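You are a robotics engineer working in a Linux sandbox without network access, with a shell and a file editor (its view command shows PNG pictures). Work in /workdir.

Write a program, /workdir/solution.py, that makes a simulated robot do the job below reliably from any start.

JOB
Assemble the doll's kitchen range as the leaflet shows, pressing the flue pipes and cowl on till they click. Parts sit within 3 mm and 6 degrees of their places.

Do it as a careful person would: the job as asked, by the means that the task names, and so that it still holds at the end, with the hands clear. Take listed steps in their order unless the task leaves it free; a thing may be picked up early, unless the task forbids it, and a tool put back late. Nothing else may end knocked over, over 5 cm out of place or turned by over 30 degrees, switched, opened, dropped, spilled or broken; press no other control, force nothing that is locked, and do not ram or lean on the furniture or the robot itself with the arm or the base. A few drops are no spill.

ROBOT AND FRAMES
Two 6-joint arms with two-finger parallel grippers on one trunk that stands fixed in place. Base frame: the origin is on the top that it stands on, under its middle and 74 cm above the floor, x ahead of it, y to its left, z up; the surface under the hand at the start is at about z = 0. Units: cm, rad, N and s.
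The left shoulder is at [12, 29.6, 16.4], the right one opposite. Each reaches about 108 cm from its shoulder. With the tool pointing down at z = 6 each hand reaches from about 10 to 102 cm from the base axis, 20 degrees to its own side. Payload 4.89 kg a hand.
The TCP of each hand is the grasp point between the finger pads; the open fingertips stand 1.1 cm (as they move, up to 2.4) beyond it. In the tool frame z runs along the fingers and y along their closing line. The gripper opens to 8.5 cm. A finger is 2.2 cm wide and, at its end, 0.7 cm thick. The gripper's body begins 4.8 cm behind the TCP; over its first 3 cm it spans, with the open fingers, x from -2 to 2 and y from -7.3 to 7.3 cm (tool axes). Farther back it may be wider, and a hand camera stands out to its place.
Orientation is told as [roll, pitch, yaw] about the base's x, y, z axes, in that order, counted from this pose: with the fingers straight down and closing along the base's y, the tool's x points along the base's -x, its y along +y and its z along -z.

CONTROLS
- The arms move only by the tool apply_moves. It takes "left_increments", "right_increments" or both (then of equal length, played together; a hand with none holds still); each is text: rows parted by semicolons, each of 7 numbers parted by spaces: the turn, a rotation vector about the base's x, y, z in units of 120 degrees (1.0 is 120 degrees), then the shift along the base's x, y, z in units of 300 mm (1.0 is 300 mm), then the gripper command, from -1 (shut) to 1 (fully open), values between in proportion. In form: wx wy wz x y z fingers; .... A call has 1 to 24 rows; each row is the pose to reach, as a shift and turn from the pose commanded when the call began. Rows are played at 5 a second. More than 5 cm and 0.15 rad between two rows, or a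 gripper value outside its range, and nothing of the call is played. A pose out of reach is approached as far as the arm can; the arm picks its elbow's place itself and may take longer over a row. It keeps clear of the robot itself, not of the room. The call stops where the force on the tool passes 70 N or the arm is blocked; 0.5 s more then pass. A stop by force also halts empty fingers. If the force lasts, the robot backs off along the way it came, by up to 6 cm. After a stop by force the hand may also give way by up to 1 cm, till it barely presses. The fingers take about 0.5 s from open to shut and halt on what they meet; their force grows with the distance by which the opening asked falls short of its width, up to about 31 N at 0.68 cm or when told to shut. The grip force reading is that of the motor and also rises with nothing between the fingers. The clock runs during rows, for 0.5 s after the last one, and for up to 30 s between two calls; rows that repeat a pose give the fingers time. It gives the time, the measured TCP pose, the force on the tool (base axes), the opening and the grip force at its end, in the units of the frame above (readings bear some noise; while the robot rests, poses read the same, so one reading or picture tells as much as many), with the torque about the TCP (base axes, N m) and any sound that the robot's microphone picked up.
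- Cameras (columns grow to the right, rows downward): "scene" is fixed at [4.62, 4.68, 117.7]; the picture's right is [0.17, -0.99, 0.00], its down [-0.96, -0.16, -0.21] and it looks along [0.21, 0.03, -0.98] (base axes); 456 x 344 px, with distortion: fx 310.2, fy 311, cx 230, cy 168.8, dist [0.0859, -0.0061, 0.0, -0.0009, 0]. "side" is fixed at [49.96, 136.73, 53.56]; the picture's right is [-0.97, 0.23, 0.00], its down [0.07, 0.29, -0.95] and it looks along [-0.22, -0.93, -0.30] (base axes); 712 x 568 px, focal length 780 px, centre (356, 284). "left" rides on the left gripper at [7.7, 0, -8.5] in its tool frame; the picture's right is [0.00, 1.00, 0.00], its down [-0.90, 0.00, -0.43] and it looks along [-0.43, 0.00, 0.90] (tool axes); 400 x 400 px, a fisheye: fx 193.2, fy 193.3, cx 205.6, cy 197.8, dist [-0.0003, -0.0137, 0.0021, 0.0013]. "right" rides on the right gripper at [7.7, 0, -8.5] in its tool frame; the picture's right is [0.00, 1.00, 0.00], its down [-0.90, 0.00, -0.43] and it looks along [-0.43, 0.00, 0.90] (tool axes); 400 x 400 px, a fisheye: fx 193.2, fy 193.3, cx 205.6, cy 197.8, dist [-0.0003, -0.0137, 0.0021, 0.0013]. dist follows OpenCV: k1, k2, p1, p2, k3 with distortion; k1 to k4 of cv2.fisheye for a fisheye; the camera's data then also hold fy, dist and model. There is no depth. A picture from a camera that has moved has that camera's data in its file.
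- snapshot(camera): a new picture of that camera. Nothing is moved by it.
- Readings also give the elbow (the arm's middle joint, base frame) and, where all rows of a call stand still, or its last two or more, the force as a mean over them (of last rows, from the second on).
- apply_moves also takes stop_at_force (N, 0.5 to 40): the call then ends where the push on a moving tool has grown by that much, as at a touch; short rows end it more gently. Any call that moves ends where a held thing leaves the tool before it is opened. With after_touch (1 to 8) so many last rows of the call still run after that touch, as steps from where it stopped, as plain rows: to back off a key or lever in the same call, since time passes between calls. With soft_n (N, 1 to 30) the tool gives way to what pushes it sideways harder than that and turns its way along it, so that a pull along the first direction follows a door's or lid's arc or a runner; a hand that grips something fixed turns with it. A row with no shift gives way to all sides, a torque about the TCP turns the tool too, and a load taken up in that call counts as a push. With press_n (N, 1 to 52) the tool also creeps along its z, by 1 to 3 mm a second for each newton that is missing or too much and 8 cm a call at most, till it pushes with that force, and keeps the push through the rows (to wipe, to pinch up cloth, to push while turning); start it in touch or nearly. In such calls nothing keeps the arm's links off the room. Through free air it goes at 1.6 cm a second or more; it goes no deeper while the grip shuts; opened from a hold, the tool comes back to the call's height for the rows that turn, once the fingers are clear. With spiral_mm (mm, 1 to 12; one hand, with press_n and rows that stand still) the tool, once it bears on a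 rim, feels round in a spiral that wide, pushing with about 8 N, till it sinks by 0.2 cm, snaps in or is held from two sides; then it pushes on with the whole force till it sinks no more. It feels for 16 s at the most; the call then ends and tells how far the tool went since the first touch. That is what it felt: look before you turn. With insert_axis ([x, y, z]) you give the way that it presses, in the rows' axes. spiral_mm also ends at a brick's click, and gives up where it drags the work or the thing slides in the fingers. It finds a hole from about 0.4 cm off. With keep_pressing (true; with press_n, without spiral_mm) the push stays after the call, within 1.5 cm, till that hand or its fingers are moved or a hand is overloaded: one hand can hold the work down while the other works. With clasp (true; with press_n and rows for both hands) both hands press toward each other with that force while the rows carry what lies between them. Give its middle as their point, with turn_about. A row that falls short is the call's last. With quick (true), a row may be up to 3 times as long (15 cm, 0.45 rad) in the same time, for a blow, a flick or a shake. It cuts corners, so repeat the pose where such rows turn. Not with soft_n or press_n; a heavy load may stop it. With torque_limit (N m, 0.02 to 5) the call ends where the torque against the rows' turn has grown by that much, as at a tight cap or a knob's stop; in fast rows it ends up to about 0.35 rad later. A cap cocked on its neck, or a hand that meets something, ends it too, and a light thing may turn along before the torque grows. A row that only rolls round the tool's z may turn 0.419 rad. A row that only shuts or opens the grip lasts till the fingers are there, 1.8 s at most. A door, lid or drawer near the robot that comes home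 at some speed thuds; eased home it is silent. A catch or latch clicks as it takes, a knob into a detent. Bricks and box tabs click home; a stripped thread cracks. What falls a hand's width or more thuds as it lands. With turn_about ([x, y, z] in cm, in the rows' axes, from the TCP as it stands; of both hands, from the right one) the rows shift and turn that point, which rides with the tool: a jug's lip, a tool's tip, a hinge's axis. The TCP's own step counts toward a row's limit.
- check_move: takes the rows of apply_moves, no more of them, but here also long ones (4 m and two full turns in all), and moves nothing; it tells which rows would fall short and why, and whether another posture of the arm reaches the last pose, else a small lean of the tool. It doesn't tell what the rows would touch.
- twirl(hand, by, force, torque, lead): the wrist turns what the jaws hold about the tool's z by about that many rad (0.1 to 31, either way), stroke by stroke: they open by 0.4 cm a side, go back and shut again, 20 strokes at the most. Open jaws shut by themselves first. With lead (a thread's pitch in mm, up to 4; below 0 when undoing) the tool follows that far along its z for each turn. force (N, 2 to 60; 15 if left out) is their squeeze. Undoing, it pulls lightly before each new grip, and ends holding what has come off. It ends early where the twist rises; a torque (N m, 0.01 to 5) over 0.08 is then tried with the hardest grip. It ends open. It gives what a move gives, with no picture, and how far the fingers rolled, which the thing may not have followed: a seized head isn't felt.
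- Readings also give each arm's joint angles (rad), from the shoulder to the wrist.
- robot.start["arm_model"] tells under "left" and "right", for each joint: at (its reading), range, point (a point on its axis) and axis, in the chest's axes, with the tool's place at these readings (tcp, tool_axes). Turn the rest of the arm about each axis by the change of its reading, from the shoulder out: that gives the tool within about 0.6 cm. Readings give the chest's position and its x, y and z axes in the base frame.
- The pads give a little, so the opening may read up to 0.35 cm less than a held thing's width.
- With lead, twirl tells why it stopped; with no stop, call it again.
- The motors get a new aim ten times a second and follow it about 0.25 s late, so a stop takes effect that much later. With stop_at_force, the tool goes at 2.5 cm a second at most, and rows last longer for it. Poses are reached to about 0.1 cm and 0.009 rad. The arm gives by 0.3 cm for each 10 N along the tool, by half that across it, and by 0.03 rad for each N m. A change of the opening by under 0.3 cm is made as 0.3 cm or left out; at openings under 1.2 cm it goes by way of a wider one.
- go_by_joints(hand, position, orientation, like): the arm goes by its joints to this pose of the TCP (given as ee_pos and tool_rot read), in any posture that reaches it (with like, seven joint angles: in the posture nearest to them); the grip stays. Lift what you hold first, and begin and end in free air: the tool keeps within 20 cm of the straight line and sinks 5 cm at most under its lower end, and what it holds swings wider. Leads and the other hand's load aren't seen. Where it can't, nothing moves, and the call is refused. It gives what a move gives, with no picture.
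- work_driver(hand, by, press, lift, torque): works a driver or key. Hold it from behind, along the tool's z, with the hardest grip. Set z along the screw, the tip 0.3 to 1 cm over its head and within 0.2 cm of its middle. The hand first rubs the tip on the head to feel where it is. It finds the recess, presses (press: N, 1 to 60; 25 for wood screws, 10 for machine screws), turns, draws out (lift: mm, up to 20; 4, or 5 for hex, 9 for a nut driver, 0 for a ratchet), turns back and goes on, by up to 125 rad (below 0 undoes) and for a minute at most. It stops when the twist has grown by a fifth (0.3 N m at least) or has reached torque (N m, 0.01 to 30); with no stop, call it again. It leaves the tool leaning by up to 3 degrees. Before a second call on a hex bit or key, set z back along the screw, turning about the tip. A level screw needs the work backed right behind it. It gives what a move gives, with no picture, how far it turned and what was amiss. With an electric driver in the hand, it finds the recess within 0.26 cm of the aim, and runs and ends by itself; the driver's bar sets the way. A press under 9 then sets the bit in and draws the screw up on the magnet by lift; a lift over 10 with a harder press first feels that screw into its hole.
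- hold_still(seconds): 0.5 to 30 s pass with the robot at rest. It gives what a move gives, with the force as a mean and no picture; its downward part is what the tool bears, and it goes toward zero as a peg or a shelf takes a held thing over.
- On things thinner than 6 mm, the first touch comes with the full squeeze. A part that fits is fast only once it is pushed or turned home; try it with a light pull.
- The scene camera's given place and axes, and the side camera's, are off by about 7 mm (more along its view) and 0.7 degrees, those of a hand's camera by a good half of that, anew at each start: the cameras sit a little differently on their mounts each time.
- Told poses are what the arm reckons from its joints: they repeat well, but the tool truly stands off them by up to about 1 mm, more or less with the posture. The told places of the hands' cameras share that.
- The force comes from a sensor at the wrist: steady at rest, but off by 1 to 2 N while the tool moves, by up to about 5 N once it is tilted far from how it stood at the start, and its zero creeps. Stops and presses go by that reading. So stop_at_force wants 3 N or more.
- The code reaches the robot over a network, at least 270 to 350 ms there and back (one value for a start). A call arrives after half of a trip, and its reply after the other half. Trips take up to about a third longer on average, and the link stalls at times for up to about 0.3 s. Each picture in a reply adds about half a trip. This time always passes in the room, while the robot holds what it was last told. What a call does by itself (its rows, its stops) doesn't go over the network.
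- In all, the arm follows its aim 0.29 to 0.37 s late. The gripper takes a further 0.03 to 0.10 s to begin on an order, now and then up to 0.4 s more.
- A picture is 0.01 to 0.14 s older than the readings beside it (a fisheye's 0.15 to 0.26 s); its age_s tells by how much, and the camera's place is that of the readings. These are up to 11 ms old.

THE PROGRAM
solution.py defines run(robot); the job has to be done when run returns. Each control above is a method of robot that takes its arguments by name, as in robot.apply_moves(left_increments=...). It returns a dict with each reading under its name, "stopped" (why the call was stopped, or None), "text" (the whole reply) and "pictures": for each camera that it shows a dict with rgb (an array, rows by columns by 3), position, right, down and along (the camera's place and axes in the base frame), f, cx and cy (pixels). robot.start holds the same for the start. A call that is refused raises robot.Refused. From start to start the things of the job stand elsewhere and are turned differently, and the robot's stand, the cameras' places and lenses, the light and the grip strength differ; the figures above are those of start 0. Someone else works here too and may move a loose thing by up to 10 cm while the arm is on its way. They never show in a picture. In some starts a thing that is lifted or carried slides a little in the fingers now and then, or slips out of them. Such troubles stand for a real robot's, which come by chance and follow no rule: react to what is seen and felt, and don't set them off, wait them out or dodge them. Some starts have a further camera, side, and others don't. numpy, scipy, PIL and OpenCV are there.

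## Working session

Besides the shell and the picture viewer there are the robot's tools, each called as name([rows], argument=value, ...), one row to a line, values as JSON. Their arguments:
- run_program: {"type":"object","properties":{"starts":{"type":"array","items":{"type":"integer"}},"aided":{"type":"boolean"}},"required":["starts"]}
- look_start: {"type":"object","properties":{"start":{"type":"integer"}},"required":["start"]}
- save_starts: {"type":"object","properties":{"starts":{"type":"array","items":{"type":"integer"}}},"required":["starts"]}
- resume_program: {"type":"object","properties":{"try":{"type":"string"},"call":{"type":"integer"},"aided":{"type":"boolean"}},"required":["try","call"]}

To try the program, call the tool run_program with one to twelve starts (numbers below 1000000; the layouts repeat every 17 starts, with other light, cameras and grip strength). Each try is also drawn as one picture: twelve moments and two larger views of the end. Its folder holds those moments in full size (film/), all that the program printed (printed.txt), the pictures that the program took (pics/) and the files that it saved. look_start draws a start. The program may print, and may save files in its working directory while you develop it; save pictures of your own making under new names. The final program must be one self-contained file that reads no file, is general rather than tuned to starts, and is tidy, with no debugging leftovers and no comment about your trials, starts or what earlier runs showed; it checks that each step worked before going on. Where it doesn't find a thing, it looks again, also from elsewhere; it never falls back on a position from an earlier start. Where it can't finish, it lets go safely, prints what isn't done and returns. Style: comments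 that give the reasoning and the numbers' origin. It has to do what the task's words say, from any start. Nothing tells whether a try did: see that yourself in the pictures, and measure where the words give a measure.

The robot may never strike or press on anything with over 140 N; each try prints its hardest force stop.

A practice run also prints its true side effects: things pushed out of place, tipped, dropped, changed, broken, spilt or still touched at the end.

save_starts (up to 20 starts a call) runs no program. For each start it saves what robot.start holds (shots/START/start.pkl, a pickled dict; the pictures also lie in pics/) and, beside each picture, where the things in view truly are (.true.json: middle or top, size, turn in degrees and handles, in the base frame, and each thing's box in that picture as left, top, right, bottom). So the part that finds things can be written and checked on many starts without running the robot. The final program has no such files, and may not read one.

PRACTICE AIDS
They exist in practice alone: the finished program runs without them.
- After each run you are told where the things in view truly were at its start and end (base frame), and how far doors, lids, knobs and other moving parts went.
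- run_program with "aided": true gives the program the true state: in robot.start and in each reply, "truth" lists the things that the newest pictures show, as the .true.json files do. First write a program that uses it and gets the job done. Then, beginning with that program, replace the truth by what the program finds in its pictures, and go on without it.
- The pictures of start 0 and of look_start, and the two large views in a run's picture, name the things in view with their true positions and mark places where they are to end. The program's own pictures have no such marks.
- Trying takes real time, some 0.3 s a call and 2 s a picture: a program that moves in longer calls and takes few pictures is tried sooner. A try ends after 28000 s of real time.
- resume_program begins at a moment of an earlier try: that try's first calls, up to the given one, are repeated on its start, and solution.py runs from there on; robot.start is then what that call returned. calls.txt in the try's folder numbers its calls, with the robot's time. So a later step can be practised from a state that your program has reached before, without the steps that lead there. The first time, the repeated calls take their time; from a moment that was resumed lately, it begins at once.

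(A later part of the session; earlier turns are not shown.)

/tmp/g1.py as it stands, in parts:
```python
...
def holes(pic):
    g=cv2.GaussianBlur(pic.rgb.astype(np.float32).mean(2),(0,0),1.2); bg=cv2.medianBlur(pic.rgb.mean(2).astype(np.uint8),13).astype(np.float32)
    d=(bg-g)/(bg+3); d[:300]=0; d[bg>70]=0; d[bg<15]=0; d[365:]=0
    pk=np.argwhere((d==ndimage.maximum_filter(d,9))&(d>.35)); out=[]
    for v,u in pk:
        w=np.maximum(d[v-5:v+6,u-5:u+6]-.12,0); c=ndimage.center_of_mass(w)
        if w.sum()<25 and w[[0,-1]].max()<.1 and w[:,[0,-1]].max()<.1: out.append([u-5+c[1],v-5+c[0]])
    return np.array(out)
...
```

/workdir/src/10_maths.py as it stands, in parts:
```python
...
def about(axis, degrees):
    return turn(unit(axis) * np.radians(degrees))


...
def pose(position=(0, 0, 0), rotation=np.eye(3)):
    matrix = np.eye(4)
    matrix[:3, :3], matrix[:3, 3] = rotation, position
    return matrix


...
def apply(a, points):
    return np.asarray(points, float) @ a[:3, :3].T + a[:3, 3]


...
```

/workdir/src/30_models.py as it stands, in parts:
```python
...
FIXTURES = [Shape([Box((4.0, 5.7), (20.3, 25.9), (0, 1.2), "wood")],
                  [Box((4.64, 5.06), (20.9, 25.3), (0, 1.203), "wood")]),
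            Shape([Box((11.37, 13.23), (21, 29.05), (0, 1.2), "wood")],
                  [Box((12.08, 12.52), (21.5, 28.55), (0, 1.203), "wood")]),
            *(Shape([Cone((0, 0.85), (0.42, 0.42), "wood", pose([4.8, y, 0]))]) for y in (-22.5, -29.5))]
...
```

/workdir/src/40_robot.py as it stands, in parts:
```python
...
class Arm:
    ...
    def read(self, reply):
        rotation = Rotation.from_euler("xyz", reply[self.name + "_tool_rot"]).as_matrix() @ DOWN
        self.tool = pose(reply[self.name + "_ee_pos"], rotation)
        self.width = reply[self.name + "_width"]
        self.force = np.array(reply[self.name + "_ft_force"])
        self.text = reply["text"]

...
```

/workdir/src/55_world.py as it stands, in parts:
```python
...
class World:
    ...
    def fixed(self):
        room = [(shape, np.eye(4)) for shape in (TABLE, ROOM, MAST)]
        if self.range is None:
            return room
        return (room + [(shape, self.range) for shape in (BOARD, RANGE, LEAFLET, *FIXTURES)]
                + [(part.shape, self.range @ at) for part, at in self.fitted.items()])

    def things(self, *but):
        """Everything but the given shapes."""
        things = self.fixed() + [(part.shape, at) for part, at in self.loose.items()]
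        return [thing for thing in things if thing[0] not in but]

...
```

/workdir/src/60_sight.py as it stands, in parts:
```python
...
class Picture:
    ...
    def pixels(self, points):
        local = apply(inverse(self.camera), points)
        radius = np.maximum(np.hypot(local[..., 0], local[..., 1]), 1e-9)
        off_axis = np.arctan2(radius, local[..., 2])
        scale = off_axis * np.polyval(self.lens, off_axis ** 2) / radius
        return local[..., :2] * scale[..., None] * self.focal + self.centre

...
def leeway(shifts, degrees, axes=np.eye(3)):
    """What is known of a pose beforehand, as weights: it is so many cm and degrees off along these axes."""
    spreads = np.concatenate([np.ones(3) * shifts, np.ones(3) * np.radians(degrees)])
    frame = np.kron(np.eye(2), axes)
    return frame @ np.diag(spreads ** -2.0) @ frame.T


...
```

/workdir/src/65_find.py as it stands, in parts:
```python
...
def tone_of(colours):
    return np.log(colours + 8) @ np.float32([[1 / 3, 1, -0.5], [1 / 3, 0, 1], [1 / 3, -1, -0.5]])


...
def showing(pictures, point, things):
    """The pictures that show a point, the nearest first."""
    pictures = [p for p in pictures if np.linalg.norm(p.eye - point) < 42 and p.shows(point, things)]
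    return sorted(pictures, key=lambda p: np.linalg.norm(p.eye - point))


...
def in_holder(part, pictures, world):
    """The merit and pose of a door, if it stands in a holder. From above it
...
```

```bash
cd /workdir && cat src/60_sight.py src/65_find.py
```

```text
# --------------------------------------------------------------------------
# Measuring: a shape's edges are drawn into the pictures, and its pose is
# moved until they lie on the edges that are seen there.
# --------------------------------------------------------------------------

def first_hits(things, eye, rays):
    """Depth and paint of the nearest thing along each unit ray."""
    depths, paints = np.full(len(rays), np.inf), np.full(len(rays), "", dtype="U8")
    for shape, at in things:
        ahead = apply(at, shape.centre) - eye
        near = np.flatnonzero(ahead @ ahead - np.maximum(rays @ ahead, 0) ** 2 < shape.radius ** 2)
        if len(near):
            depth, member = shape.cast(apply(inverse(at), eye), rays[near] @ at[:3, :3])
            nearer = depth < depths[near]
            depths[near[nearer]], paints[near[nearer]] = depth[nearer], shape.paints[member[nearer]]
    return depths, paints


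class Picture:
    """A new picture of a hand's camera, with the robot as it stood."""

    def __init__(self, arm):
        data = arm.robot.snapshot(camera=arm.name)["pictures"][arm.name]
        self.arm, self.tool = arm, arm.tool
        self.hand = hand_shape(round(arm.width, 1))
        self.robot = np.vstack([arm.balls(arm.tool, WIDE)[:32], arm.other.balls(arm.other.tool, WIDE), POLE[3:]])
        self.focal, self.centre = np.array([data["f"], data["fy"]]), np.array([data["cx"], data["cy"]])
        self.lens = [*np.array(data["dist"])[::-1], 1.0]
        self.image = cv2.GaussianBlur(data["rgb"].astype(np.float32), (0, 0), 0.6)
        self.grain = 1 + 3 * np.median(np.linalg.norm(np.diff(self.image[60:220, 80:320], axis=0), axis=2))
        self.paints = None  # worked out when parts are sought in it

    @property
    def camera(self):
        return self.tool @ self.arm.mount

    @property
    def eye(self):
        return self.camera[:3, 3]

    def pixels(self, points):
        local = apply(inverse(self.camera), points)
        radius = np.maximum(np.hypot(local[..., 0], local[..., 1]), 1e-9)
        off_axis = np.arctan2(radius, local[..., 2])
        scale = off_axis * np.polyval(self.lens, off_axis ** 2) / radius
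        return local[..., :2] * scale[..., None] * self.focal + self.centre

    def rays(self, pixels):
        flat = (pixels - self.centre) / self.focal
        off_axis = radius = np.maximum(np.linalg.norm(flat, axis=1), 1e-9)
        for _ in range(3):
            off_axis = radius / np.polyval(self.lens, off_axis ** 2)
        return np.column_stack([flat * (np.sin(off_axis) / radius)[:, None], np.cos(off_axis)]) @ self.camera[:3, :3].T

    def in_field(self, pixels):
        """Within the lens's circle, and above the rows that the hand's body fills."""
        return (np.linalg.norm(pixels - self.centre, axis=-1) < 200) & np.all((pixels > 4) & (pixels < [395, 330]), axis=-1)

    def behind_arms(self, rays, depths):
        ahead = self.robot[:, :3] - self.eye
        along = rays @ ahead.T
        return np.any((along > 0) & (along < depths[:, None])
                      & ((ahead ** 2).sum(axis=1) - along ** 2 < self.robot[:, 3] ** 2), axis=1)

    def shows(self, point, things):
        rays, depths = unit([point - self.eye]), np.array([np.linalg.norm(point - self.eye)])
        return (self.in_field(self.pixels(point)) and not self.behind_arms(rays, depths)[0]
                and first_hits([*things, (self.hand, self.tool)], self.eye, rays)[0][0] > depths[0] - 1)

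    def outline(self, shape, at, things):
        """The edge points that should be seen: where they are, the step of one pixel
        across each edge, and how plain it is: 0 a crease, 1 a change of paint, 2 the silhouette."""
        points, tangents = shape.edges(apply(inverse(at), self.eye))
        kept = np.abs(shape.distance(points)) < 0.02
        points, tangents = apply(at, points[kept]), tangents[kept] @ at[:3, :3].T
        depths = np.linalg.norm(points - self.eye, axis=1)
        rays = (points - self.eye) / depths[:, None]
        across = np.cross(rays, tangents)
        kept = (self.in_field(self.pixels(points)) & (np.linalg.norm(across, axis=1) > 0.25)
                & (first_hits([(shape, at)], self.eye, rays)[0] > depths - 0.03) & ~self.behind_arms(rays, depths))
        points, depths = points[kept], depths[kept]
        steps = unit(across[kept]) * (depths / self.focal[0])[:, None]
        # Within 2.5 pixels of something in front, that thing's edge would be taken for this one.
        kept, sides = np.ones(len(points), bool), []
        for sign in (-1, 1):
            kept &= first_hits(things, self.eye, unit(points + 2.5 * sign * steps - self.eye))[0] > depths - 0.25
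            kept &= first_hits([(self.hand, self.tool)], self.eye, unit(points + 3 * sign * steps - self.eye))[0] > 50
            eye, rays = apply(inverse(at), self.eye), unit(points + 0.6 * sign * steps - self.eye) @ at[:3, :3]
            depth, member = shape.cast(eye, rays)
            paint, depth = np.where(np.isfinite(depth), shape.paints[member], ""), np.minimum(depth, 100)
            sides.append((paint, depth, shape.normals(eye + rays * depth[:, None], member)))
        (paint_a, depth_a, normal_a), (paint_b, depth_b, normal_b) = sides
        plain = (paint_a != paint_b) * (1 + ((paint_a == "") | (paint_b == "")))
        creased = (paint_a != "") & (((normal_a * normal_b).sum(axis=1) < 0.8) | (np.abs(depth_a - depth_b) > 0.5))
        kept &= (plain > 0) | creased
        return points[kept], steps[kept], plain[kept]

    def edges_beside(self, points, steps, reach):
        """For each point, how many steps off the likeliest edge lies, and how sure that edge is (0 to 1)."""
        pixels = self.pixels(points)
        across = self.pixels(points + steps) - pixels
        offsets = np.arange(-reach - 1, reach + 1.01, 0.5)
        line = pixels[:, None] + offsets[:, None] * across[:, None]
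        profile = sum(cv2.remap(self.image, (line + aside * across[:, None, ::-1] * [1, -1]).astype(np.float32),
                                None, cv2.INTER_CUBIC) for aside in (-1.2, 0, 1.2)) / 3
        slope = np.linalg.norm(profile[:, 2:] - profile[:, :-2], axis=2)
        before, here, after = slope[:, :-2], slope[:, 1:-1], slope[:, 2:]
        merit = (here >= np.maximum(before, after)) * here ** 0.7 * np.exp(-0.5 * (offsets[2:-2] / (0.6 * reach)) ** 2)
        best = np.arange(len(points)), merit.argmax(axis=1)
        before, here, after = before[best], here[best], after[best]
        peak = 0.25 * np.clip((before - after) / np.minimum(before - 2 * here + after, -1e-6), -1, 1)
        return offsets[2:-2][best[1]] + peak, (merit[best] > 0) * here ** 2 / (here ** 2 + self.grain ** 2)


def twist(a, b, centre):
    """The shift of a point and the turn about it that take pose a to pose b."""
    return np.concatenate([apply(b, centre) - apply(a, centre), turn_vector(b[:3, :3] @ a[:3, :3].T)])


def twisted(a, change, centre):
    return shifted(turned(a, turn(change[3:]), apply(a, centre)), change[:3])


def leeway(shifts, degrees, axes=np.eye(3)):
    """What is known of a pose beforehand, as weights: it is so many cm and degrees off along these axes."""
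    spreads = np.concatenate([np.ones(3) * shifts, np.ones(3) * np.radians(degrees)])
    frame = np.kron(np.eye(2), axes)
    return frame @ np.diag(spreads ** -2.0) @ frame.T


# Told poses are off by up to 1 mm with the posture, so no one picture counts for more than this.
POSTURE = np.linalg.inv(leeway(0.03, 0.15))


def fit(shape, guess, known, pictures, things, reaches=(4, 3, 2, 2), calibrate=None):
    """The pose that matches the pictures' edges, and the share of its outline that is found
    there. With an arm to calibrate, the place of that arm's camera is fitted along with it."""
    at, found, prior = guess, [], np.zeros((12, 12))
    prior[:6, :6], prior[6:, 6:] = known, leeway(0.4, 0.6) if calibrate else leeway(1e-4, 1e-4)
    for reach in reaches:
        centre, found, views = apply(at, shape.centre), [], []
        for picture in pictures:
            points, steps, plain = picture.outline(shape, at, things)
            if np.count_nonzero(plain) < 5:
                continue
            misses, sure = picture.edges_beside(points, steps, reach)
            found.append((sure * np.exp(-0.5 * misses ** 2))[plain > 0])
            normals, axes = steps / (steps ** 2).sum(axis=1)[:, None], picture.tool[:3, :3]
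            lever = np.cross(axes.T, centre - picture.eye).T
            # Faint edges count once the plain ones are close.
            views.append((np.hstack([normals, np.cross(points - centre, normals)]), misses,
                          sure * (plain >= min(2, reach - 3)),
                          np.hstack([np.eye(6), -np.block([[axes, lever], [0 * axes, axes]])])))
        back = np.concatenate([twist(at, guess, shape.centre),
                               twist(calibrate.mount, MOUNT, np.zeros(3)) if calibrate else np.zeros(6)])
        change = np.zeros(12)
        for width in (2 * reach, reach, 0.6 * reach - 0.5, 0.6 * reach - 0.5):
            weights, pull = prior.copy(), prior @ back
            for slopes, misses, sure, chain in views:
                # Edges are good to 0.3 pixels, and about three neighbours share their error.
                trust = sure / (3 * 0.3 ** 2) / (1 + ((misses - slopes @ chain @ change) / width) ** 2) ** 2
                own = slopes.T @ (slopes * trust[:, None])
                softened = chain.T @ np.linalg.inv(np.eye(6) + own @ POSTURE)
                weights += softened @ own @ chain
                pull += softened @ slopes.T @ (trust * misses)
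            change = np.linalg.solve(weights, pull)
        at = twisted(at, change[:6], shape.centre)
        if calibrate:
            calibrate.mount = twisted(calibrate.mount, change[6:], np.zeros(3))
    return at, float(np.concatenate(found).mean()) if found else 0.0


# --------------------------------------------------------------------------
# Finding: each pixel is likened to the kit's paints, and drawings of a part,
# in every way that it can lie, are matched to the patches of its paint.
# --------------------------------------------------------------------------

# Mean and spread of each paint's tone, beside that of the table in the same
# light: the logarithms of brightness, of red over blue and of green over both.
TONES = {"table": ((0, 0, 0), (0.07, 0.02, 0.01)), "board": ((-0.23, 0.2, 0.04), (0.08, 0.02, 0.01)),
         "black": ((-1, -0.08, -0.02), (0.27, 0.07, 0.02)), "coal": ((-1.25, 0.15, -0.07), (0.27, 0.18, 0.04)),
         "silver": ((-0.2, -0.07, -0.01), (0.4, 0.06, 0.02)), "loaf": ((-0.46, 0.85, 0.08), (0.12, 0.1, 0.03)),
         "cream": ((0.02, 0.09, 0.03), (0.15, 0.04, 0.015)), "brass": ((-0.75, 1, 0.28), (0.35, 0.33, 0.1)),
         "copper": ((-0.7, 0.85, -0.05), (0.55, 0.35, 0.05)), "blue": ((-0.66, -0.64, 0), (0.25, 0.17, 0.03)),
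         "lining": ((-1, 1.1, -0.08), (0.7, 0.45, 0.07)),
         "green": ((-1.3, -0.12, 0.3), (0.5, 0.1, 0.1)), "slate": ((-0.7, -0.03, -0.02), (0.25, 0.1, 0.03))}
PAINTS = list(TONES)[2:]
ANY, SEEN = len(PAINTS), len(PAINTS) + 1  # two more layers of a picture's paints
SEARCHED = ((-6, 54), (-58, 58))  # the table between the robot's bases, the leaflet and its edges


def tone_of(colours):
    return np.log(colours + 8) @ np.float32([[1 / 3, 1, -0.5], [1 / 3, 0, 1], [1 / 3, -1, -0.5]])


def local_median(tone, counted, window):
    """The other pixels are set to the lowest and the highest value in turn, which doesn't sway it."""
    scale, level = np.float32([80, 200, 400]), np.median(tone[counted], axis=0)
    others = (np.cumsum(~counted).reshape(400, 400, 1) % 2) * 255
    coded = np.clip(np.where(counted[..., None], (tone - level) * scale + 128.5, others), 0, 255)
    return (cv2.medianBlur(np.uint8(coded), window) - np.float32(128)) / scale + level


def tones(picture, world):
    """The picture's tones with the light taken out, and masks of where bare table and board would be seen."""
    pixels = np.stack(np.meshgrid(*[np.arange(0.5, 400, 2)] * 2), axis=-1).reshape(-1, 2)
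    rays = picture.rays(pixels)
    depths, paints = first_hits([*world.fixed(), (picture.hand, picture.tool)], picture.eye, rays)
    seen = (picture.in_field(pixels) & ~picture.behind_arms(rays, depths) & np.isin(paints, ("table", "board")))
    masks = [cv2.resize(mask.reshape(200, 200).astype(np.uint8), (400, 400), interpolation=cv2.INTER_NEAREST)
             for mask in (seen, (paints == "table") & (world.range is not None))]
    seen, on_table = cv2.erode(masks[0], np.ones((5, 5))) > 0, masks[1] > 0
    tone = tone_of(picture.image)
    light = tone - np.where(on_table[..., None], 0, np.float32(TONES["board"][0]))
    rough = local_median(light, seen, 201)
    if world.range is not None:
        # Then over 10 cm, with dark pixels counted a quarter: the hob would fill most of that.
        counted = seen & ((light - rough)[..., 0] > -0.4) | seen & (np.arange(400) % 4 == 0)
        rough = local_median(light, counted, int(5 * picture.focal[0] / (picture.eye[2] + 2)) * 2 + 1)
    near = [cv2.dilate(mask.astype(np.uint8), np.ones((5, 5))) > 0 for mask in (on_table, ~on_table)]
    return tone - rough, seen, near


def paint_layers(picture, world):
    """For each pixel how like each paint it is, how unlike the ground, and whether it is seen."""
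    if picture.paints is None:
        tone, seen, near = tones(picture, world)

        def density(mean, spread):
            return (1 + (((tone - np.float32(mean)) / np.float32(spread)) ** 2).sum(axis=-1) / 6) ** -4.5 / np.prod(spread)

        ground = 0
        for mask, (mean, spread) in zip(near, TONES.values()):
            shadow = density(np.add(mean, (-0.3, 0, 0)), np.multiply(spread, (2, 1.5, 1.5)))
            ground = ground + mask * (3 * density(mean, spread) + 0.5 * shadow)
        each = np.dstack([density(*TONES[paint]) for paint in PAINTS])
        best = each.max(axis=-1, keepdims=True)
        painted = best / (best + ground[..., None])
        layers = np.dstack([painted * np.sqrt(each / best), painted, np.ones((400, 400))])
        picture.paints = np.uint8(255 * layers * seen[..., None])
    return picture.paints


def layers_at(picture, world, points):
    column, row = np.moveaxis(np.clip(picture.pixels(points).round().astype(int), 0, 399), -1, 0)
    return paint_layers(picture, world)[row, column].astype(np.float32) / 255


class Patch:
    """The paints about a point of a picture, on a grid that suits a shape's size."""

    def __init__(self, picture, world, shape, middle, slide):
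        self.shape, self.eye, self.slide = shape, picture.eye, slide
        cells = np.stack(np.meshgrid(*[np.arange(-18 - slide, 19 + slide)] * 2), axis=-1)
        self.grid = middle + (shape.radius + 0.4) / 17 * cells @ swing(Z, middle - self.eye)[:, :2].T
        self.layers = layers_at(picture, world, self.grid)
        self.rays = unit(self.grid[slide:slide + 37, slide:slide + 37].reshape(-1, 3) - self.eye)

    def match(self, at):
        """Slides a drawing of the shape over the patch. Gives the best share of pixels that agree,
        among those in the drawing and the painted ones just outside it, and where that is."""
        paints = first_hits([(self.shape, at)], self.eye, self.rays)[1].reshape(37, 37)

        def overlap(layer, mask):
            return cv2.matchTemplate(np.ascontiguousarray(self.layers[..., layer]), np.float32(mask), cv2.TM_CCORR)

        inside = paints != ""
        filled = ndimage.binary_fill_holes(inside)
        ring = ndimage.binary_dilation(filled, iterations=3) & ~filled
        agree = sum(overlap(PAINTS.index(paint), paints == paint) for paint in np.unique(paints[inside]))
        share = agree / (0.7 * overlap(SEEN, inside) + 0.3 * inside.sum() + overlap(ANY, ring) + 1)
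        row, column = np.unravel_index(share.argmax(), share.shape)
        return share.max(), self.grid[row + 18, column + 18]


def sighted(world, shape, rotation, eye, point):
    """The pose of a shape that lies on the line of sight through a point."""
    for _ in range(2):
        at = world.laid(shape, rotation, point)
        point = eye + (point - eye) * (apply(at, shape.centre)[2] - eye[2]) / (point[2] - eye[2])
    return world.laid(shape, rotation, point)


def showing(pictures, point, things):
    """The pictures that show a point, the nearest first."""
    pictures = [p for p in pictures if np.linalg.norm(p.eye - point) < 42 and p.shows(point, things)]
    return sorted(pictures, key=lambda p: np.linalg.norm(p.eye - point))


def paint_map(pictures, world):
    """The paints as from above, at 0.4 cm a cell; near pictures count most."""
    grid = np.stack(np.meshgrid(*(np.arange(*span, 0.4) for span in SEARCHED), [1.6], indexing="ij"), axis=-1)[:, :, 0]
    total = sum(layers_at(p, world, grid) * (30 / np.linalg.norm(grid - p.eye, axis=-1, keepdims=True)) ** 10
                for p in pictures)
    return grid, total / (total[..., SEEN:] + 0.02)


def spots(shape, grid, layers):
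    """Where there is most of a shape's main paint."""
    paint = PAINTS.index(shape.paints[0])
    heat = ndimage.gaussian_filter(layers[..., paint], shape.radius)
    peaks = (heat == ndimage.maximum_filter(heat, 5)) & (heat > 0.2 * heat.max()) & (heat > 0.03)
    return grid[peaks][np.argsort(-heat[peaks])[:8]]


def settle(part, guess, pictures, world, reaches=(4, 3, 2, 2)):
    """Fits a loose part. Where that comes near to a way in which it can lie, it does lie so."""
    things, part = world.things(part.shape), part.plain
    shape = part.shape
    at, found = fit(shape, guess, leeway((0.5, 0.5, 0.15), (6, 6, 15)), pictures, things, reaches)
    lying = []
    for rest in rests(part):
        down = min(((at @ spin)[:3, :3] @ -rest[2] for spin in part.turns), key=lambda d: d[2])
        if down[2] < -0.5:
            lying += world.leanings(shape, swing(down, -Z) @ at[:3, :3], apply(at, shape.centre))
    guess = min(lying, key=lambda p: gap(p, at)[1], default=None)
    if guess is None or gap(guess, at)[1] > 35:
        return at, found
    slack = 0.5 if len(world.tilts(shape, apply(at, shape.centre), 30)) == 1 else 2
    snapped = fit(shape, guess, leeway((0.3, 0.3, 0.04), (slack, slack, 8)), pictures, things, (3, 2))
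    return snapped if snapped[1] > found - 0.1 else (at, found)


def spun(part, at, pictures):
    """Turns a round part about its axis to where its wires stand out most from what lies beside them."""
    if not part.wires:
        return at
    marks = np.vstack([apply(rod.at, spread(rod.half[2], 0.1)[:, None] * Z) for rod in part.wires])
    spins = [pose(rotation=about(Z, a)) for a in range(0, 360, 2)]
    points, score = np.array([apply(at @ spin, marks) for spin in spins]), np.zeros(len(spins))
    for picture in pictures:
        away = (points - picture.eye).reshape(-1, 3)
        front = first_hits([(part.plain.shape, at), (picture.hand, picture.tool)], picture.eye, unit(away))[0]
        seen = (front > np.linalg.norm(away, axis=1)).reshape(len(spins), -1)
        tone = tone_of(cv2.remap(picture.image, np.float32(picture.pixels(points)), None, cv2.INTER_LINEAR))
        odd = (tone - ndimage.median_filter(tone, (25, 1, 1), mode="wrap")) / (0.1, 0.1, 0.02)
        score += (np.minimum(np.linalg.norm(odd, axis=2), 4) * seen).sum(axis=1) / np.linalg.norm(away[0]) ** 2
    return at @ spins[ndimage.gaussian_filter1d(score, 1, mode="wrap").argmax()]


def merit(part, at, found, pictures, world):
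    """How well a pose explains the pictures' paints and edges, from 0 to 1. Some
    parts look much the same upside down, and few do lie so: that counts for less."""
    shape = part.plain.shape
    paint = np.mean([Patch(p, world, shape, apply(at, shape.centre), 1).match(at)[0] for p in pictures])
    usual = at[2, 2] > 0.6 or "door" in part.name or "pipe" in part.name
    return paint * (0.3 + 0.7 * found) * (1 if usual else 0.85)


def recognise(part, point, pictures, world):
    """The merit and pose of a part, if it is the thing that lies at about this point."""
    plain, shape, pictures = part.plain, part.plain.shape, showing(pictures, point, world.fixed())[:3]
    if not pictures:
        return 0.0, None
    patch, tries = Patch(pictures[0], world, shape, point, 12), []
    for rest, tilt in itertools.product(rests(plain), world.tilts(shape, point, 14)):
        matches = [(*patch.match(sighted(world, shape, tilt @ rotation, patch.eye, point)), tilt @ rotation)
                   for rotation in headings(plain, rest)]
        tries += [(*match, rest is rests(plain)[0]) for match in sorted(matches, key=lambda m: -m[0])[:2]]
    tries.sort(key=lambda t: -t[0])
    results = [(0.0, None)]
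    for share, where, rotation, _ in [t for t in tries if t[3]][:2] + [t for t in tries if not t[3]][:3]:
        if share > max(0.2, 0.7 * tries[0][0]):
            at, found = settle(part, sighted(world, shape, rotation, patch.eye, where), pictures, world)
            results.append((merit(part, at, found, pictures, world), at))
    return max(results, key=lambda r: r[0])


def find_range(pictures, world):
    """The range's rough pose: it is the only green thing on the table, and it faces the robot."""
    grid, layers = paint_map(pictures, world)
    heat = ndimage.gaussian_filter(layers[..., PAINTS.index("green")], 10)
    point = grid.reshape(-1, 3)[heat.argmax()]
    picture = min(pictures, key=lambda p: np.linalg.norm(p.eye - point))
    height = BOARD_TOP + RANGE.centre[2]

    def at_height(p):
        return picture.eye + (p - picture.eye) * (height - picture.eye[2]) / (p[2] - picture.eye[2])

    def standing(p, yaw):
        return pose(at_height(p) - about(Z, yaw) @ RANGE.centre, about(Z, yaw))

    patch = Patch(picture, world, RANGE, at_height(point), 12)
    share, where, yaw = max(((*patch.match(standing(point, yaw)), yaw) for yaw in range(-40, 41, 5)), key=lambda t: t[0])
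    for p in pictures:
        p.paints = None  # they were worked out without the board
    return standing(where, yaw) if share > 0.4 else None


def in_holder(part, pictures, world):
    """The merit and pose of a door, if it stands in a holder. From above it
    shows little paint, so its edges tell, and its knob which way it faces."""
    shape, results = part.shape, [(0.0, None)]
    for holder, yaw in itertools.product(FIXTURES[:2] if "door" in part.name else (), (0, 180)):
        if abs(holder.holes[0].half[1] - shape.high[1]) < 0.5:
            guess = world.range @ pose(holder.centre * [1, 1, 0], about(Z, yaw))
            views = showing(pictures, apply(guess, shape.high * Z), world.fixed())[:4]
            at, found = fit(shape, guess, leeway((0.1, 0.1, 0.04), (0.5, 2, 1)), views, world.things(shape), (3, 3, 2, 2))
            knob_at = apply(at, part.pinches[1].point)
            brass = [layers_at(p, world, knob_at + 0.2 * np.vstack([np.eye(3), -np.eye(3)]))[:, PAINTS.index("brass")].mean()
                     for p in views]
            results.append((found * (0.6 + 0.4 * max(brass, default=0)), at))
    return max(results, key=lambda r: r[0])


def identify(parts, pictures, world):
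    """Enters the parts that the pictures show. Parts of one paint can pass
    for each other, so the places are shared out for the best sum of merits."""
    grid, layers = paint_map(pictures, world)
    places, claims = [], {}
    for row, part in enumerate(parts):
        results = [recognise(part, point, pictures, world) for point in spots(part.shape, grid, layers)]
        for score, at in results + [in_holder(part, pictures, world)]:
            if score > 0.2:
                middle = apply(at, part.shape.centre)
                column = next((i for i, p in enumerate(places) if np.linalg.norm(p - middle) < 1.6), len(places))
                places[column:column + 1] = [middle]
                claims[row, column] = max(claims.get((row, column), (0, None)), (score, at), key=lambda r: r[0])
    merits = np.array([[claims.get((row, column), [0])[0] for column in range(len(places))] for row in range(len(parts))])
    for row, column in sorted(zip(*linear_sum_assignment(-merits ** 2)), key=lambda pair: -merits[pair]):
        others = [(part.shape, at) for part, at in world.loose.items()]
        if merits[row, column] and distances(others, places[column][None], 2)[0] > 0.9:
            world.loose[parts[row]] = claims[row, column][1]
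    return [(*v,parts[k[0]]) for k,v in claims.items()]
```

```bash
cd /workdir && for f in dev/build.sh dev/e4.py dev/mock.py dev/lay.py dev/off.py dev/t_find.py dev/t_close.py dev/vw.py py; do echo "#### $f"; cat $f; done
```

```text
#### dev/build.sh
#!/bin/sh
# usage: build.sh [extra files]: concatenates src/*.py (+ extras) into solution.py
cd /workdir; cat src/*.py "$@" > solution.py; python3 -m py_compile solution.py
#### dev/e4.py
import pickle,time
def shot(arm,tag,out,truth):
    r=arm.robot.snapshot(camera=arm.name); p=dict(r['pictures'][arm.name])
    for t in r.get('truth') or []: truth[t['name']]=t
    p.update(tag=tag,hand=arm.name,tool=arm.tool,width=arm.width,truth=dict(truth)); out.append(p)
def run(robot):
    L,R=Arm(robot,'left'),Arm(robot,'right'); L.other,R.other=R,L; out=[]
    truth={t['name']:t for t in robot.start['truth']}; by=truth['oven door panel']['centre'][1]-25
    at=pose([25.2,by,.9]); I=np.eye(4)
    obs=[(ROOM,I),(TABLE,I),(MAST,I),(RANGE,at),(BOARD,at),(LEAFLET,at),(Shape([Box((11,13.5),(21,29),(0,5.8),'x')]),at)]
    def go(a,T):
        t=time.process_time(); rows=find_way(a,T,obs)
        if rows is None: print('no way',a.name,T[:3,3].round(1)); return False
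        try: a.play(rows)
        except Trouble as e: print('trouble',e,T[:3,3].round(1),a.text[:300]); return False
        return True
    def look(a,pt,d,tw,tag):
        for i,T in enumerate(viewpoints(a,np.array(pt,float),d,unit(tw),obs)):
            if go(a,T): shot(a,tag,out,truth); return
            if i>2: break
        print('no view',pt)
    go(R,R.parked)
    for a,s in((L,1),(R,-1)):
        cells=[(42,40),(42,20),(26,20),(26,42),(6,24)]+([(10,0),(20,55)] if s==1 else [])+([(42,0),(26,0)] if s==-1 else [])
        if s==-1: cells=[(42,0),(42,20),(42,40),(26,40),(26,20),(6,22),(26,0)]
        else: cells=[(42,40),(42,20),(26,20),(26,40),(16,54),(6,24),(10,2)]
        for x,y in cells: look(a,(x,s*y,1),25,Z,'survey')
        for tw in((0,0,1),(-.7,.2,1),(0,.8,1),(.7,-.2,1),(0,-.8,1)): look(a,apply(at,[0,0,7]).round(1),16,tw,'range')
        rg=np.random.default_rng(int(abs(by)+5*s+7))
        for n,t in sorted(truth.items(),key=lambda k:k[1]['centre'][1]*s):
            if n.startswith('range') or 'board' in n or (t['centre'][1]-by>0)!=(s>0): continue
            b=rg.uniform(0,360)
            for k in (0,120): look(a,truth[n]['centre'],17,about(Z,b+k)@about(Y,25)@Z,'close:'+n)
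        a.set_jaws(2.); shot(a,'jaws',out,truth); a.set_jaws(WIDE)
        go(a,a.parked)
    pickle.dump(out,open('shots.pkl','wb'))
#### dev/mock.py
# kinematic stand-in for the robot: no physics, no pictures
import pickle,numpy as np,sys
from scipy.spatial.transform import Rotation as Ro
from lay import truth
class Mock:
    class Refused(Exception): pass
    def __init__(s,i):
        s.start=pickle.load(open(f'/workdir/shots/{i}/start.pkl','rb')); s.start['truth']=list(truth(i).values()); s.r={k:v for k,v in s.start.items() if k!='pictures'}; s.t=0; s.calls=0; s.pics=0
    def apply_moves(s,**k):
        s.calls+=1
        for h in('left','right'):
            if h+'_increments' in k:
                rows=np.array([[float(v) for v in r.split()] for r in k[h+'_increments'].split(';')]); assert len(rows)<=24
                P=np.vstack([np.zeros(3),rows[:,3:6]*30]); Rr=Ro.from_rotvec(np.vstack([np.zeros(3),rows[:,:3]*np.radians(120)]))
                assert np.linalg.norm(np.diff(P,axis=0),axis=1).max()<=5,P
                assert (Rr[1:]*Rr[:-1].inv()).magnitude().max()<=.15
                s.r[h+'_ee_pos']=list(np.array(s.r[h+'_ee_pos'])+P[-1]); s.r[h+'_tool_rot']=list((Rr[-1]*Ro.from_euler('xyz',s.r[h+'_tool_rot'])).as_euler('xyz'))
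                s.r[h+'_width']=4.26*(rows[-1,6]+1); s.t+=1.1+.2*len(rows)
        return dict(s.r)
    def snapshot(s,camera): s.t+=.5; s.pics+=1; return dict(pictures=s.start['pictures'],text='',stopped=None)
#### dev/lay.py
import json,numpy as np,cv2,glob
def truth(i):
    T={}
    for f in sorted(glob.glob(f'/workdir/shots/{i}/pics/*.true.json')):
        for t in json.load(open(f))['things']: T[t['name']]=t
    return T
SH={'fire grate':'grate','glowing coal heap':'coal','loaf tin':'tin','ash pan':'pan','fire door panel':'fdoor','oven door panel':'odoor','hob plate':'hob','hotplate cover':'cover','stew pot':'pot','stew pot lid':'lid','tiny kettle':'kettle','long flue pipe':'long','brass flue pipe':'brass','flue cowl':'cowl'}
if __name__=='__main__':
    for n,s in []:
        print(s)
        print('  '+' | '.join('%d:%.0f,%.0f%s'%(i,t[n]['centre'][0],t[n]['centre'][1],(' t%d'%t[n]['tilt'] if t[n]['tilt']>2 and s not in('long','brass') else '')) if n in t else '%d:?'%i for i in range(17) for t in [truth(i)]))

    ims=[]
    for i in range(17):
        im=np.full((200,330,3),255,np.uint8); s=3.
        def P(x,y): return (int(165-y*s),int(175-x*s))
        T=truth(i); yb=T['oven door panel']['centre'][1]-25
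        cv2.rectangle(im,P(17.5,yb-39),P(49.5,yb+39),(180,200,220),-1); cv2.rectangle(im,P(19,yb-9),P(29.5,yb+9),(60,100,60),-1)
        for c,r in(((6,42),7.5),((6,-42),7.5),((0,0),5.5)): cv2.circle(im,P(*c),int(r*s),(120,120,120),-1)
        for n,k in SH.items():
            if n in T:
                t=T[n]; sz=t['size'][:2] if t['tilt']<60 else [t['size'][0],t['size'][2]]
                b=cv2.boxPoints(((t['centre'][0],t['centre'][1]),sz,t['yaw'])); cv2.fillPoly(im,[np.array([P(*p) for p in b])],(0,0,220))
                cv2.putText(im,k[:3],P(t['centre'][0]+2,t['centre'][1]+3),0,.33,(0,0,0),1,cv2.LINE_AA)
        cv2.putText(im,str(i),(5,15),0,.5,(0,0,0),1); ims.append(im[...,::-1])
    from vw import sheet; sheet(ims,4,'/tmp/a.png')
#### dev/off.py
# offline helpers: rebuild Picture objects from saved shots
import pickle,glob,time,sys,os
for f in sorted(glob.glob('/workdir/src/*.py')): exec(compile(open(f).read(),f,'exec'))
from vw import load,sheet
from lay import SH
np.set_printoptions(suppress=True,linewidth=220,precision=3)
RUNS=[d[14:] for d in sorted(glob.glob('/workdir/runs/00[89]_*'))]
NAME={'fire grate':'grate','glowing coal heap':'coal','loaf tin':'loaf tin','ash pan':'ash pan','fire door panel':'fire door','oven door panel':'oven door','hob plate':'hob','hotplate cover':'cover','stew pot':'pot','stew pot lid':'lid','tiny kettle':'kettle','long flue pipe':'long pipe','brass flue pipe':'brass pipe','flue cowl':'cowl'}
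class Fake:
    def __init__(s): s.start=pickle.load(open('/workdir/shots/0/start.pkl','rb'))
    def snapshot(s,camera): return dict(pictures={camera:s.d})
def arms():
    r=Fake(); L,R=Arm(r,'left'),Arm(r,'right'); L.other,R.other=R,L; return dict(left=L,right=R)
def pic(A,d):
    a=A[d['hand']]; a.robot.d=d; a.tool=d['tool']; a.width=d['width']; a.other.tool=a.other.parked; p=Picture(a); p.d=d; return p
def pics(run,A,tags):
    return [pic(A,d) for d in load(run) if d['tag'].split(':')[0] in tags]
def draw(p,shape,at,things=(),size=300,gam=.7,pad=10,box=None):
    P,st,strong=p.outline(shape,at,list(things)); uv=p.pixels(P); al=p.pixels(apply(at,shape.skin))
    lo,hi=(al.min(0)-pad,al.max(0)+pad) if box is None else np.array(box,float); c=(lo+hi)/2; z=size/(hi-lo).max()
    M=np.array([[z,0,size/2-z*c[0]],[0,z,size/2-z*c[1]]])
    im=cv2.warpAffine((255*(p.d['rgb']/255.)**gam).astype(np.uint8),M,(size,size),flags=cv2.INTER_CUBIC)
    for q,s in zip(uv@M[:,:2].T+M[:,2],strong): cv2.circle(im,(int(q[0]*4),int(q[1]*4)),3,(255,0,0) if s else (255,255,0),-1,cv2.LINE_AA,2)
    return im
#### dev/t_find.py
exec(open('dev/off.py').read())
cal=pickle.load(open('dev/cal.pkl','rb')); K=kit(); parts={p.name:p for p in K}; out={}
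for run in [r for r in RUNS if r[9:] in sys.argv[1:] or len(sys.argv)<2]:
    A=arms(); P=pics(run,A,('survey',)); W=World(); t0=time.process_time()
    g=find_range(P[:7],W); e=twist(cal[run,'at'],g,np.zeros(3)) if g is not None else None
    W.range=cal[run,'at']; t1=time.process_time()
    for h,a in A.items(): a.mount=cal[run,h]
    C=identify(K,P,W); tr={NAME[k]:v for k,v in P[-1].d['truth'].items() if k in NAME}; o=[]
    for p in K:
        c=np.array(tr[p.name]['centre']); d=lambda at:np.linalg.norm((apply(at,p.shape.centre)-c)[:2])
        good=max([s for s,at,q in C if q is p and at is not None and d(at)<1.2]+[0]); bad=max([s for s,at,q in C if q is p and at is not None and d(at)>=1.2]+[0])
        rival=max([s for s,at,q in C if q is not p and at is not None and np.linalg.norm((apply(at,q.shape.centre)-c)[:2])<1.5]+[0])
        ok=p in W.loose and d(W.loose[p])<1.2
        o.append('%s%s %d/%d/%d'%('' if ok else '!!',p.name[:5],good*100,bad*100,rival*100))
    print(run[9:],None if e is None else e[[0,1,5]].round(2),'%.0f %.0fs'%(t1-t0,time.process_time()-t1),' '.join(o),flush=True)
    pickle.dump({p.name:at for p,at in W.loose.items()},open(f'/tmp/loose{run[9:]}.pkl','wb'))
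#### dev/t_close.py
exec(open('dev/off.py').read())
cal=pickle.load(open('dev/cal.pkl','rb')); K=kit(); parts={p.name:p for p in K}; ims=[]
for n,k in NAME.items():
  if k not in sys.argv[1:] and len(sys.argv)>1: continue
  o=[]
  for run in RUNS[4:]:
    A=arms(); W=World(); W.range=cal[run,'at']
    for h,a in A.items(): a.mount=cal[run,h]
    Q=[pic(A,d) for d in load(run) if d['tag']=='close:'+n]; part=parts[k]
    if not Q: continue
    t=Q[-1].d['truth'][n]; c=np.array(t['centre'])
    if Q[0].d['truth'][n]['centre']!=t['centre']: Q=Q[1:]
    s,at=recognise(part,c,Q,W) if k!='oven door' else in_holder(part,Q,W)
    if at is None: o.append(run[9:]+':none'); continue
    at=spun(part,at,Q)
    f=fit(part.plain.shape,at,leeway(.001,.01),Q,W.things(),(2,))[1]
    yaw=(np.degrees(np.arctan2(at[1,0],at[0,0]))-t['yaw']-90+180/part.order)%(360/part.order)-180/part.order if part.order<9 else 0
    if 'pipe' in k: yaw=(np.degrees(np.arctan2(at[1,2],at[0,2]))-t['yaw']+90+90)%180-90
    if k=='fire door': yaw=(np.degrees(np.arctan2(at[1,2],at[0,2]))-t['yaw']+90+90)%180-90
    o.append('%s:%d/%d d%.1f t%d(%d) y%d'%(run[9:],s*100,f*100,np.linalg.norm((apply(at,part.shape.centre)-c)[:2]),angle(at[:3,2],Z),t['tilt'],yaw))
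    ims+=[draw(p,part.shape,at,W.things(),size=200) for p in Q]
  print(k,' | '.join(o),flush=True)
if len(sys.argv)>1: sheet(ims,8,'/tmp/a.png')
#### dev/vw.py
import pickle,sys,numpy as np,cv2
def load(run): return pickle.load(open(f'/workdir/runs/{run}/shots.pkl','rb'))
def sheet(ims,cols,out):
    h,w=ims[0].shape[:2]; rows=-(-len(ims)//cols)
    W=np.zeros((rows*h,cols*w,3),np.uint8)
    for i,im in enumerate(ims): W[i//cols*h:i//cols*h+h,i%cols*w:i%cols*w+w]=im
    cv2.imwrite(out,W[...,::-1])
def proj(s,P,M=None):
    R=np.column_stack([s['right'],s['down'],s['along']]); c=(np.atleast_2d(P)-s['position'])@R
    r=np.hypot(c[:,0],c[:,1]); t=np.arctan2(r,c[:,2]); k=s['dist']
    d=t*(1+k[0]*t**2+k[1]*t**4+k[2]*t**6+k[3]*t**8)/np.maximum(r,1e-9)
    return np.column_stack([s['f']*c[:,0]*d+s['cx'],s['fy']*c[:,1]*d+s['cy']])
def virt(s,target,half,n=330,gam=.75):
    a=np.array(target)-s['position']; D=np.linalg.norm(a); a/=D
    up=np.array([0,0,1.]) if abs(a[2])<.93 else np.array([1.,0,0])
    r=np.cross(a,up); r/=np.linalg.norm(r); d=np.cross(a,r)
    u=np.linspace(-half,half,n); U,V=np.meshgrid(u,u)
    P=np.array(target)+U[...,None]*r+V[...,None]*d
    m=proj(s,P.reshape(-1,3)).reshape(n,n,2).astype(np.float32)
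    im=cv2.remap(s['rgb'],m[...,0],m[...,1],cv2.INTER_CUBIC)
    return (255*(im/255.)**gam).astype(np.uint8)
#### py
#!/bin/sh
export OMP_NUM_THREADS=1 OPENBLAS_NUM_THREADS=1
PYTHONPATH=$PYTHONPATH:/workdir/dev OMP_NUM_THREADS=1 OPENBLAS_NUM_THREADS=1 exec python3 "$@"
```

```bash
cd /workdir && python3 - <<'E'
import re
s=open('src/65_find.py').read()
a=s.index('def in_holder'); b=s.index('def identify')
s=s[:a]+'''def in_holder(part, pictures, world):
    """The merit and pose of a door, if it stands in a holder. From above it shows
    little paint, so its edges tell, and the yellow of its knob which way it faces."""
    shape = part.shape
    for holder in FIXTURES[:2] if "door" in part.name else ():
        guess = world.range @ pose(holder.centre * [1, 1, 0])
        views = showing(pictures, apply(guess, shape.high * Z), world.fixed())[:4]
        if views and abs(holder.holes[0].half[1] - shape.high[1]) < 0.5:
            def yellowness(at):
                spot = apply(at, part.pinches[1].point + 0.2 * np.vstack([np.eye(3), -np.eye(3)]))
                return sum(tone_of(cv2.remap(p.image, np.float32(p.pixels(spot)[None]), None, cv2.INTER_LINEAR))[..., 2].mean()
                           for p in views)

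            guess = max(guess, guess @ pose(rotation=about(Z, 180)), key=yellowness)
            if DEBUG: print(yellowness(guess)/len(views), yellowness(guess @ pose(rotation=about(Z, 180)))/len(views))
            at, found = fit(shape, guess, leeway((0.1, 0.1, 0.04), (0.5, 2, 1)), views, world.things(shape), (3, 3, 2, 2))
            return found, at
    return 0.0, None


'''+s[b:]
open('src/65_find.py','w').write(s)
E
sed -i 's/^import pickle,glob,time,sys,os/import pickle,glob,time,sys,os\nDEBUG=False/' dev/off.py
sed -i 's/^exec(open(.dev\/off.py.).read())/&; DEBUG=True/' dev/t_close.py
./py dev/t_close.py "oven door"
```

```text
0.2304924 0.06146264
0.07834979 0.04507653
0.26201078 0.05894766
0.2106155 0.05802663
0.22271724 0.04518926
0.1670105 0.081988655
0.15465288 0.05314247
0.14108229 0.050086457
0.15237308 0.044123013
0.16766246 0.04893899
oven door 18:63/63 d0.1 t1(0) y0 | 20:41/41 d0.2 t0(0) y0 | 22:71/70 d0.2 t0(0) y0 | 25:59/59 d0.2 t0(0) y0 | 29:46/47 d0.1 t2(0) y0 | 30:62/63 d0.1 t1(0) y1 | 31:68/68 d0.1 t0(0) y0 | 38:65/65 d0.0 t1(0) y0 | 45:65/65 d0.2 t1(0) y0 | 49:56/58 d0.0 t0(0) y0
```

```bash
cd /workdir && sed -i '/if DEBUG: print(yellowness/d' src/65_find.py && ./py dev/t_close.py "brass pipe" "coal" "pot" 
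```

```text
coal 18:58/73 d0.0 t1(0) y0 | 20:53/69 d0.2 t0(0) y0 | 22:69/82 d0.0 t0(0) y0 | 25:66/87 d0.0 t6(0) y0 | 27:64/85 d0.0 t0(0) y0 | 29:66/82 d0.1 t4(0) y0 | 30:57/73 d0.1 t0(0) y0 | 31:67/85 d0.1 t0(0) y0 | 34:62/74 d0.1 t0(0) y0 | 38:59/75 d0.1 t0(0) y0 | 45:62/76 d0.1 t25(31) y0 | 49:70/87 d0.1 t0(0) y0
pot 18:48/49 d0.1 t0(0) y3 | 20:64/76 d0.2 t44(44) y-16 | 22:56/55 d0.1 t1(0) y-1 | 25:53/54 d0.0 t0(0) y0 | 27:54/62 d0.0 t4(0) y-5 | 29:53/56 d0.1 t0(0) y1 | 30:50/63 d0.0 t0(0) y0 | 31:45/69 d0.1 t0(0) y0 | 34:52/64 d0.1 t1(0) y0 | 38:45/60 d0.2 t0(0) y0 | 45:42/51 d0.1 t1(0) y4 | 49:50/69 d0.1 t0(0) y0
brass pipe 18:65/82 d0.0 t90(88) y3 | 20:47/59 d1.0 t90(88) y-3 | 22:68/79 d0.0 t89(88) y-3 | 25:68/76 d0.0 t89(88) y2 | 27:67/86 d0.1 t89(88) y3 | 29:65/79 d0.0 t90(88) y3 | 30:66/80 d0.1 t90(88) y-4 | 31:67/79 d0.1 t89(88) y-3 | 34:63/76 d0.1 t89(88) y4 | 38:61/70 d0.2 t89(88) y4 | 45:58/67 d0.0 t89(88) y4 | 49:68/82 d0.0 t90(88) y-4
```

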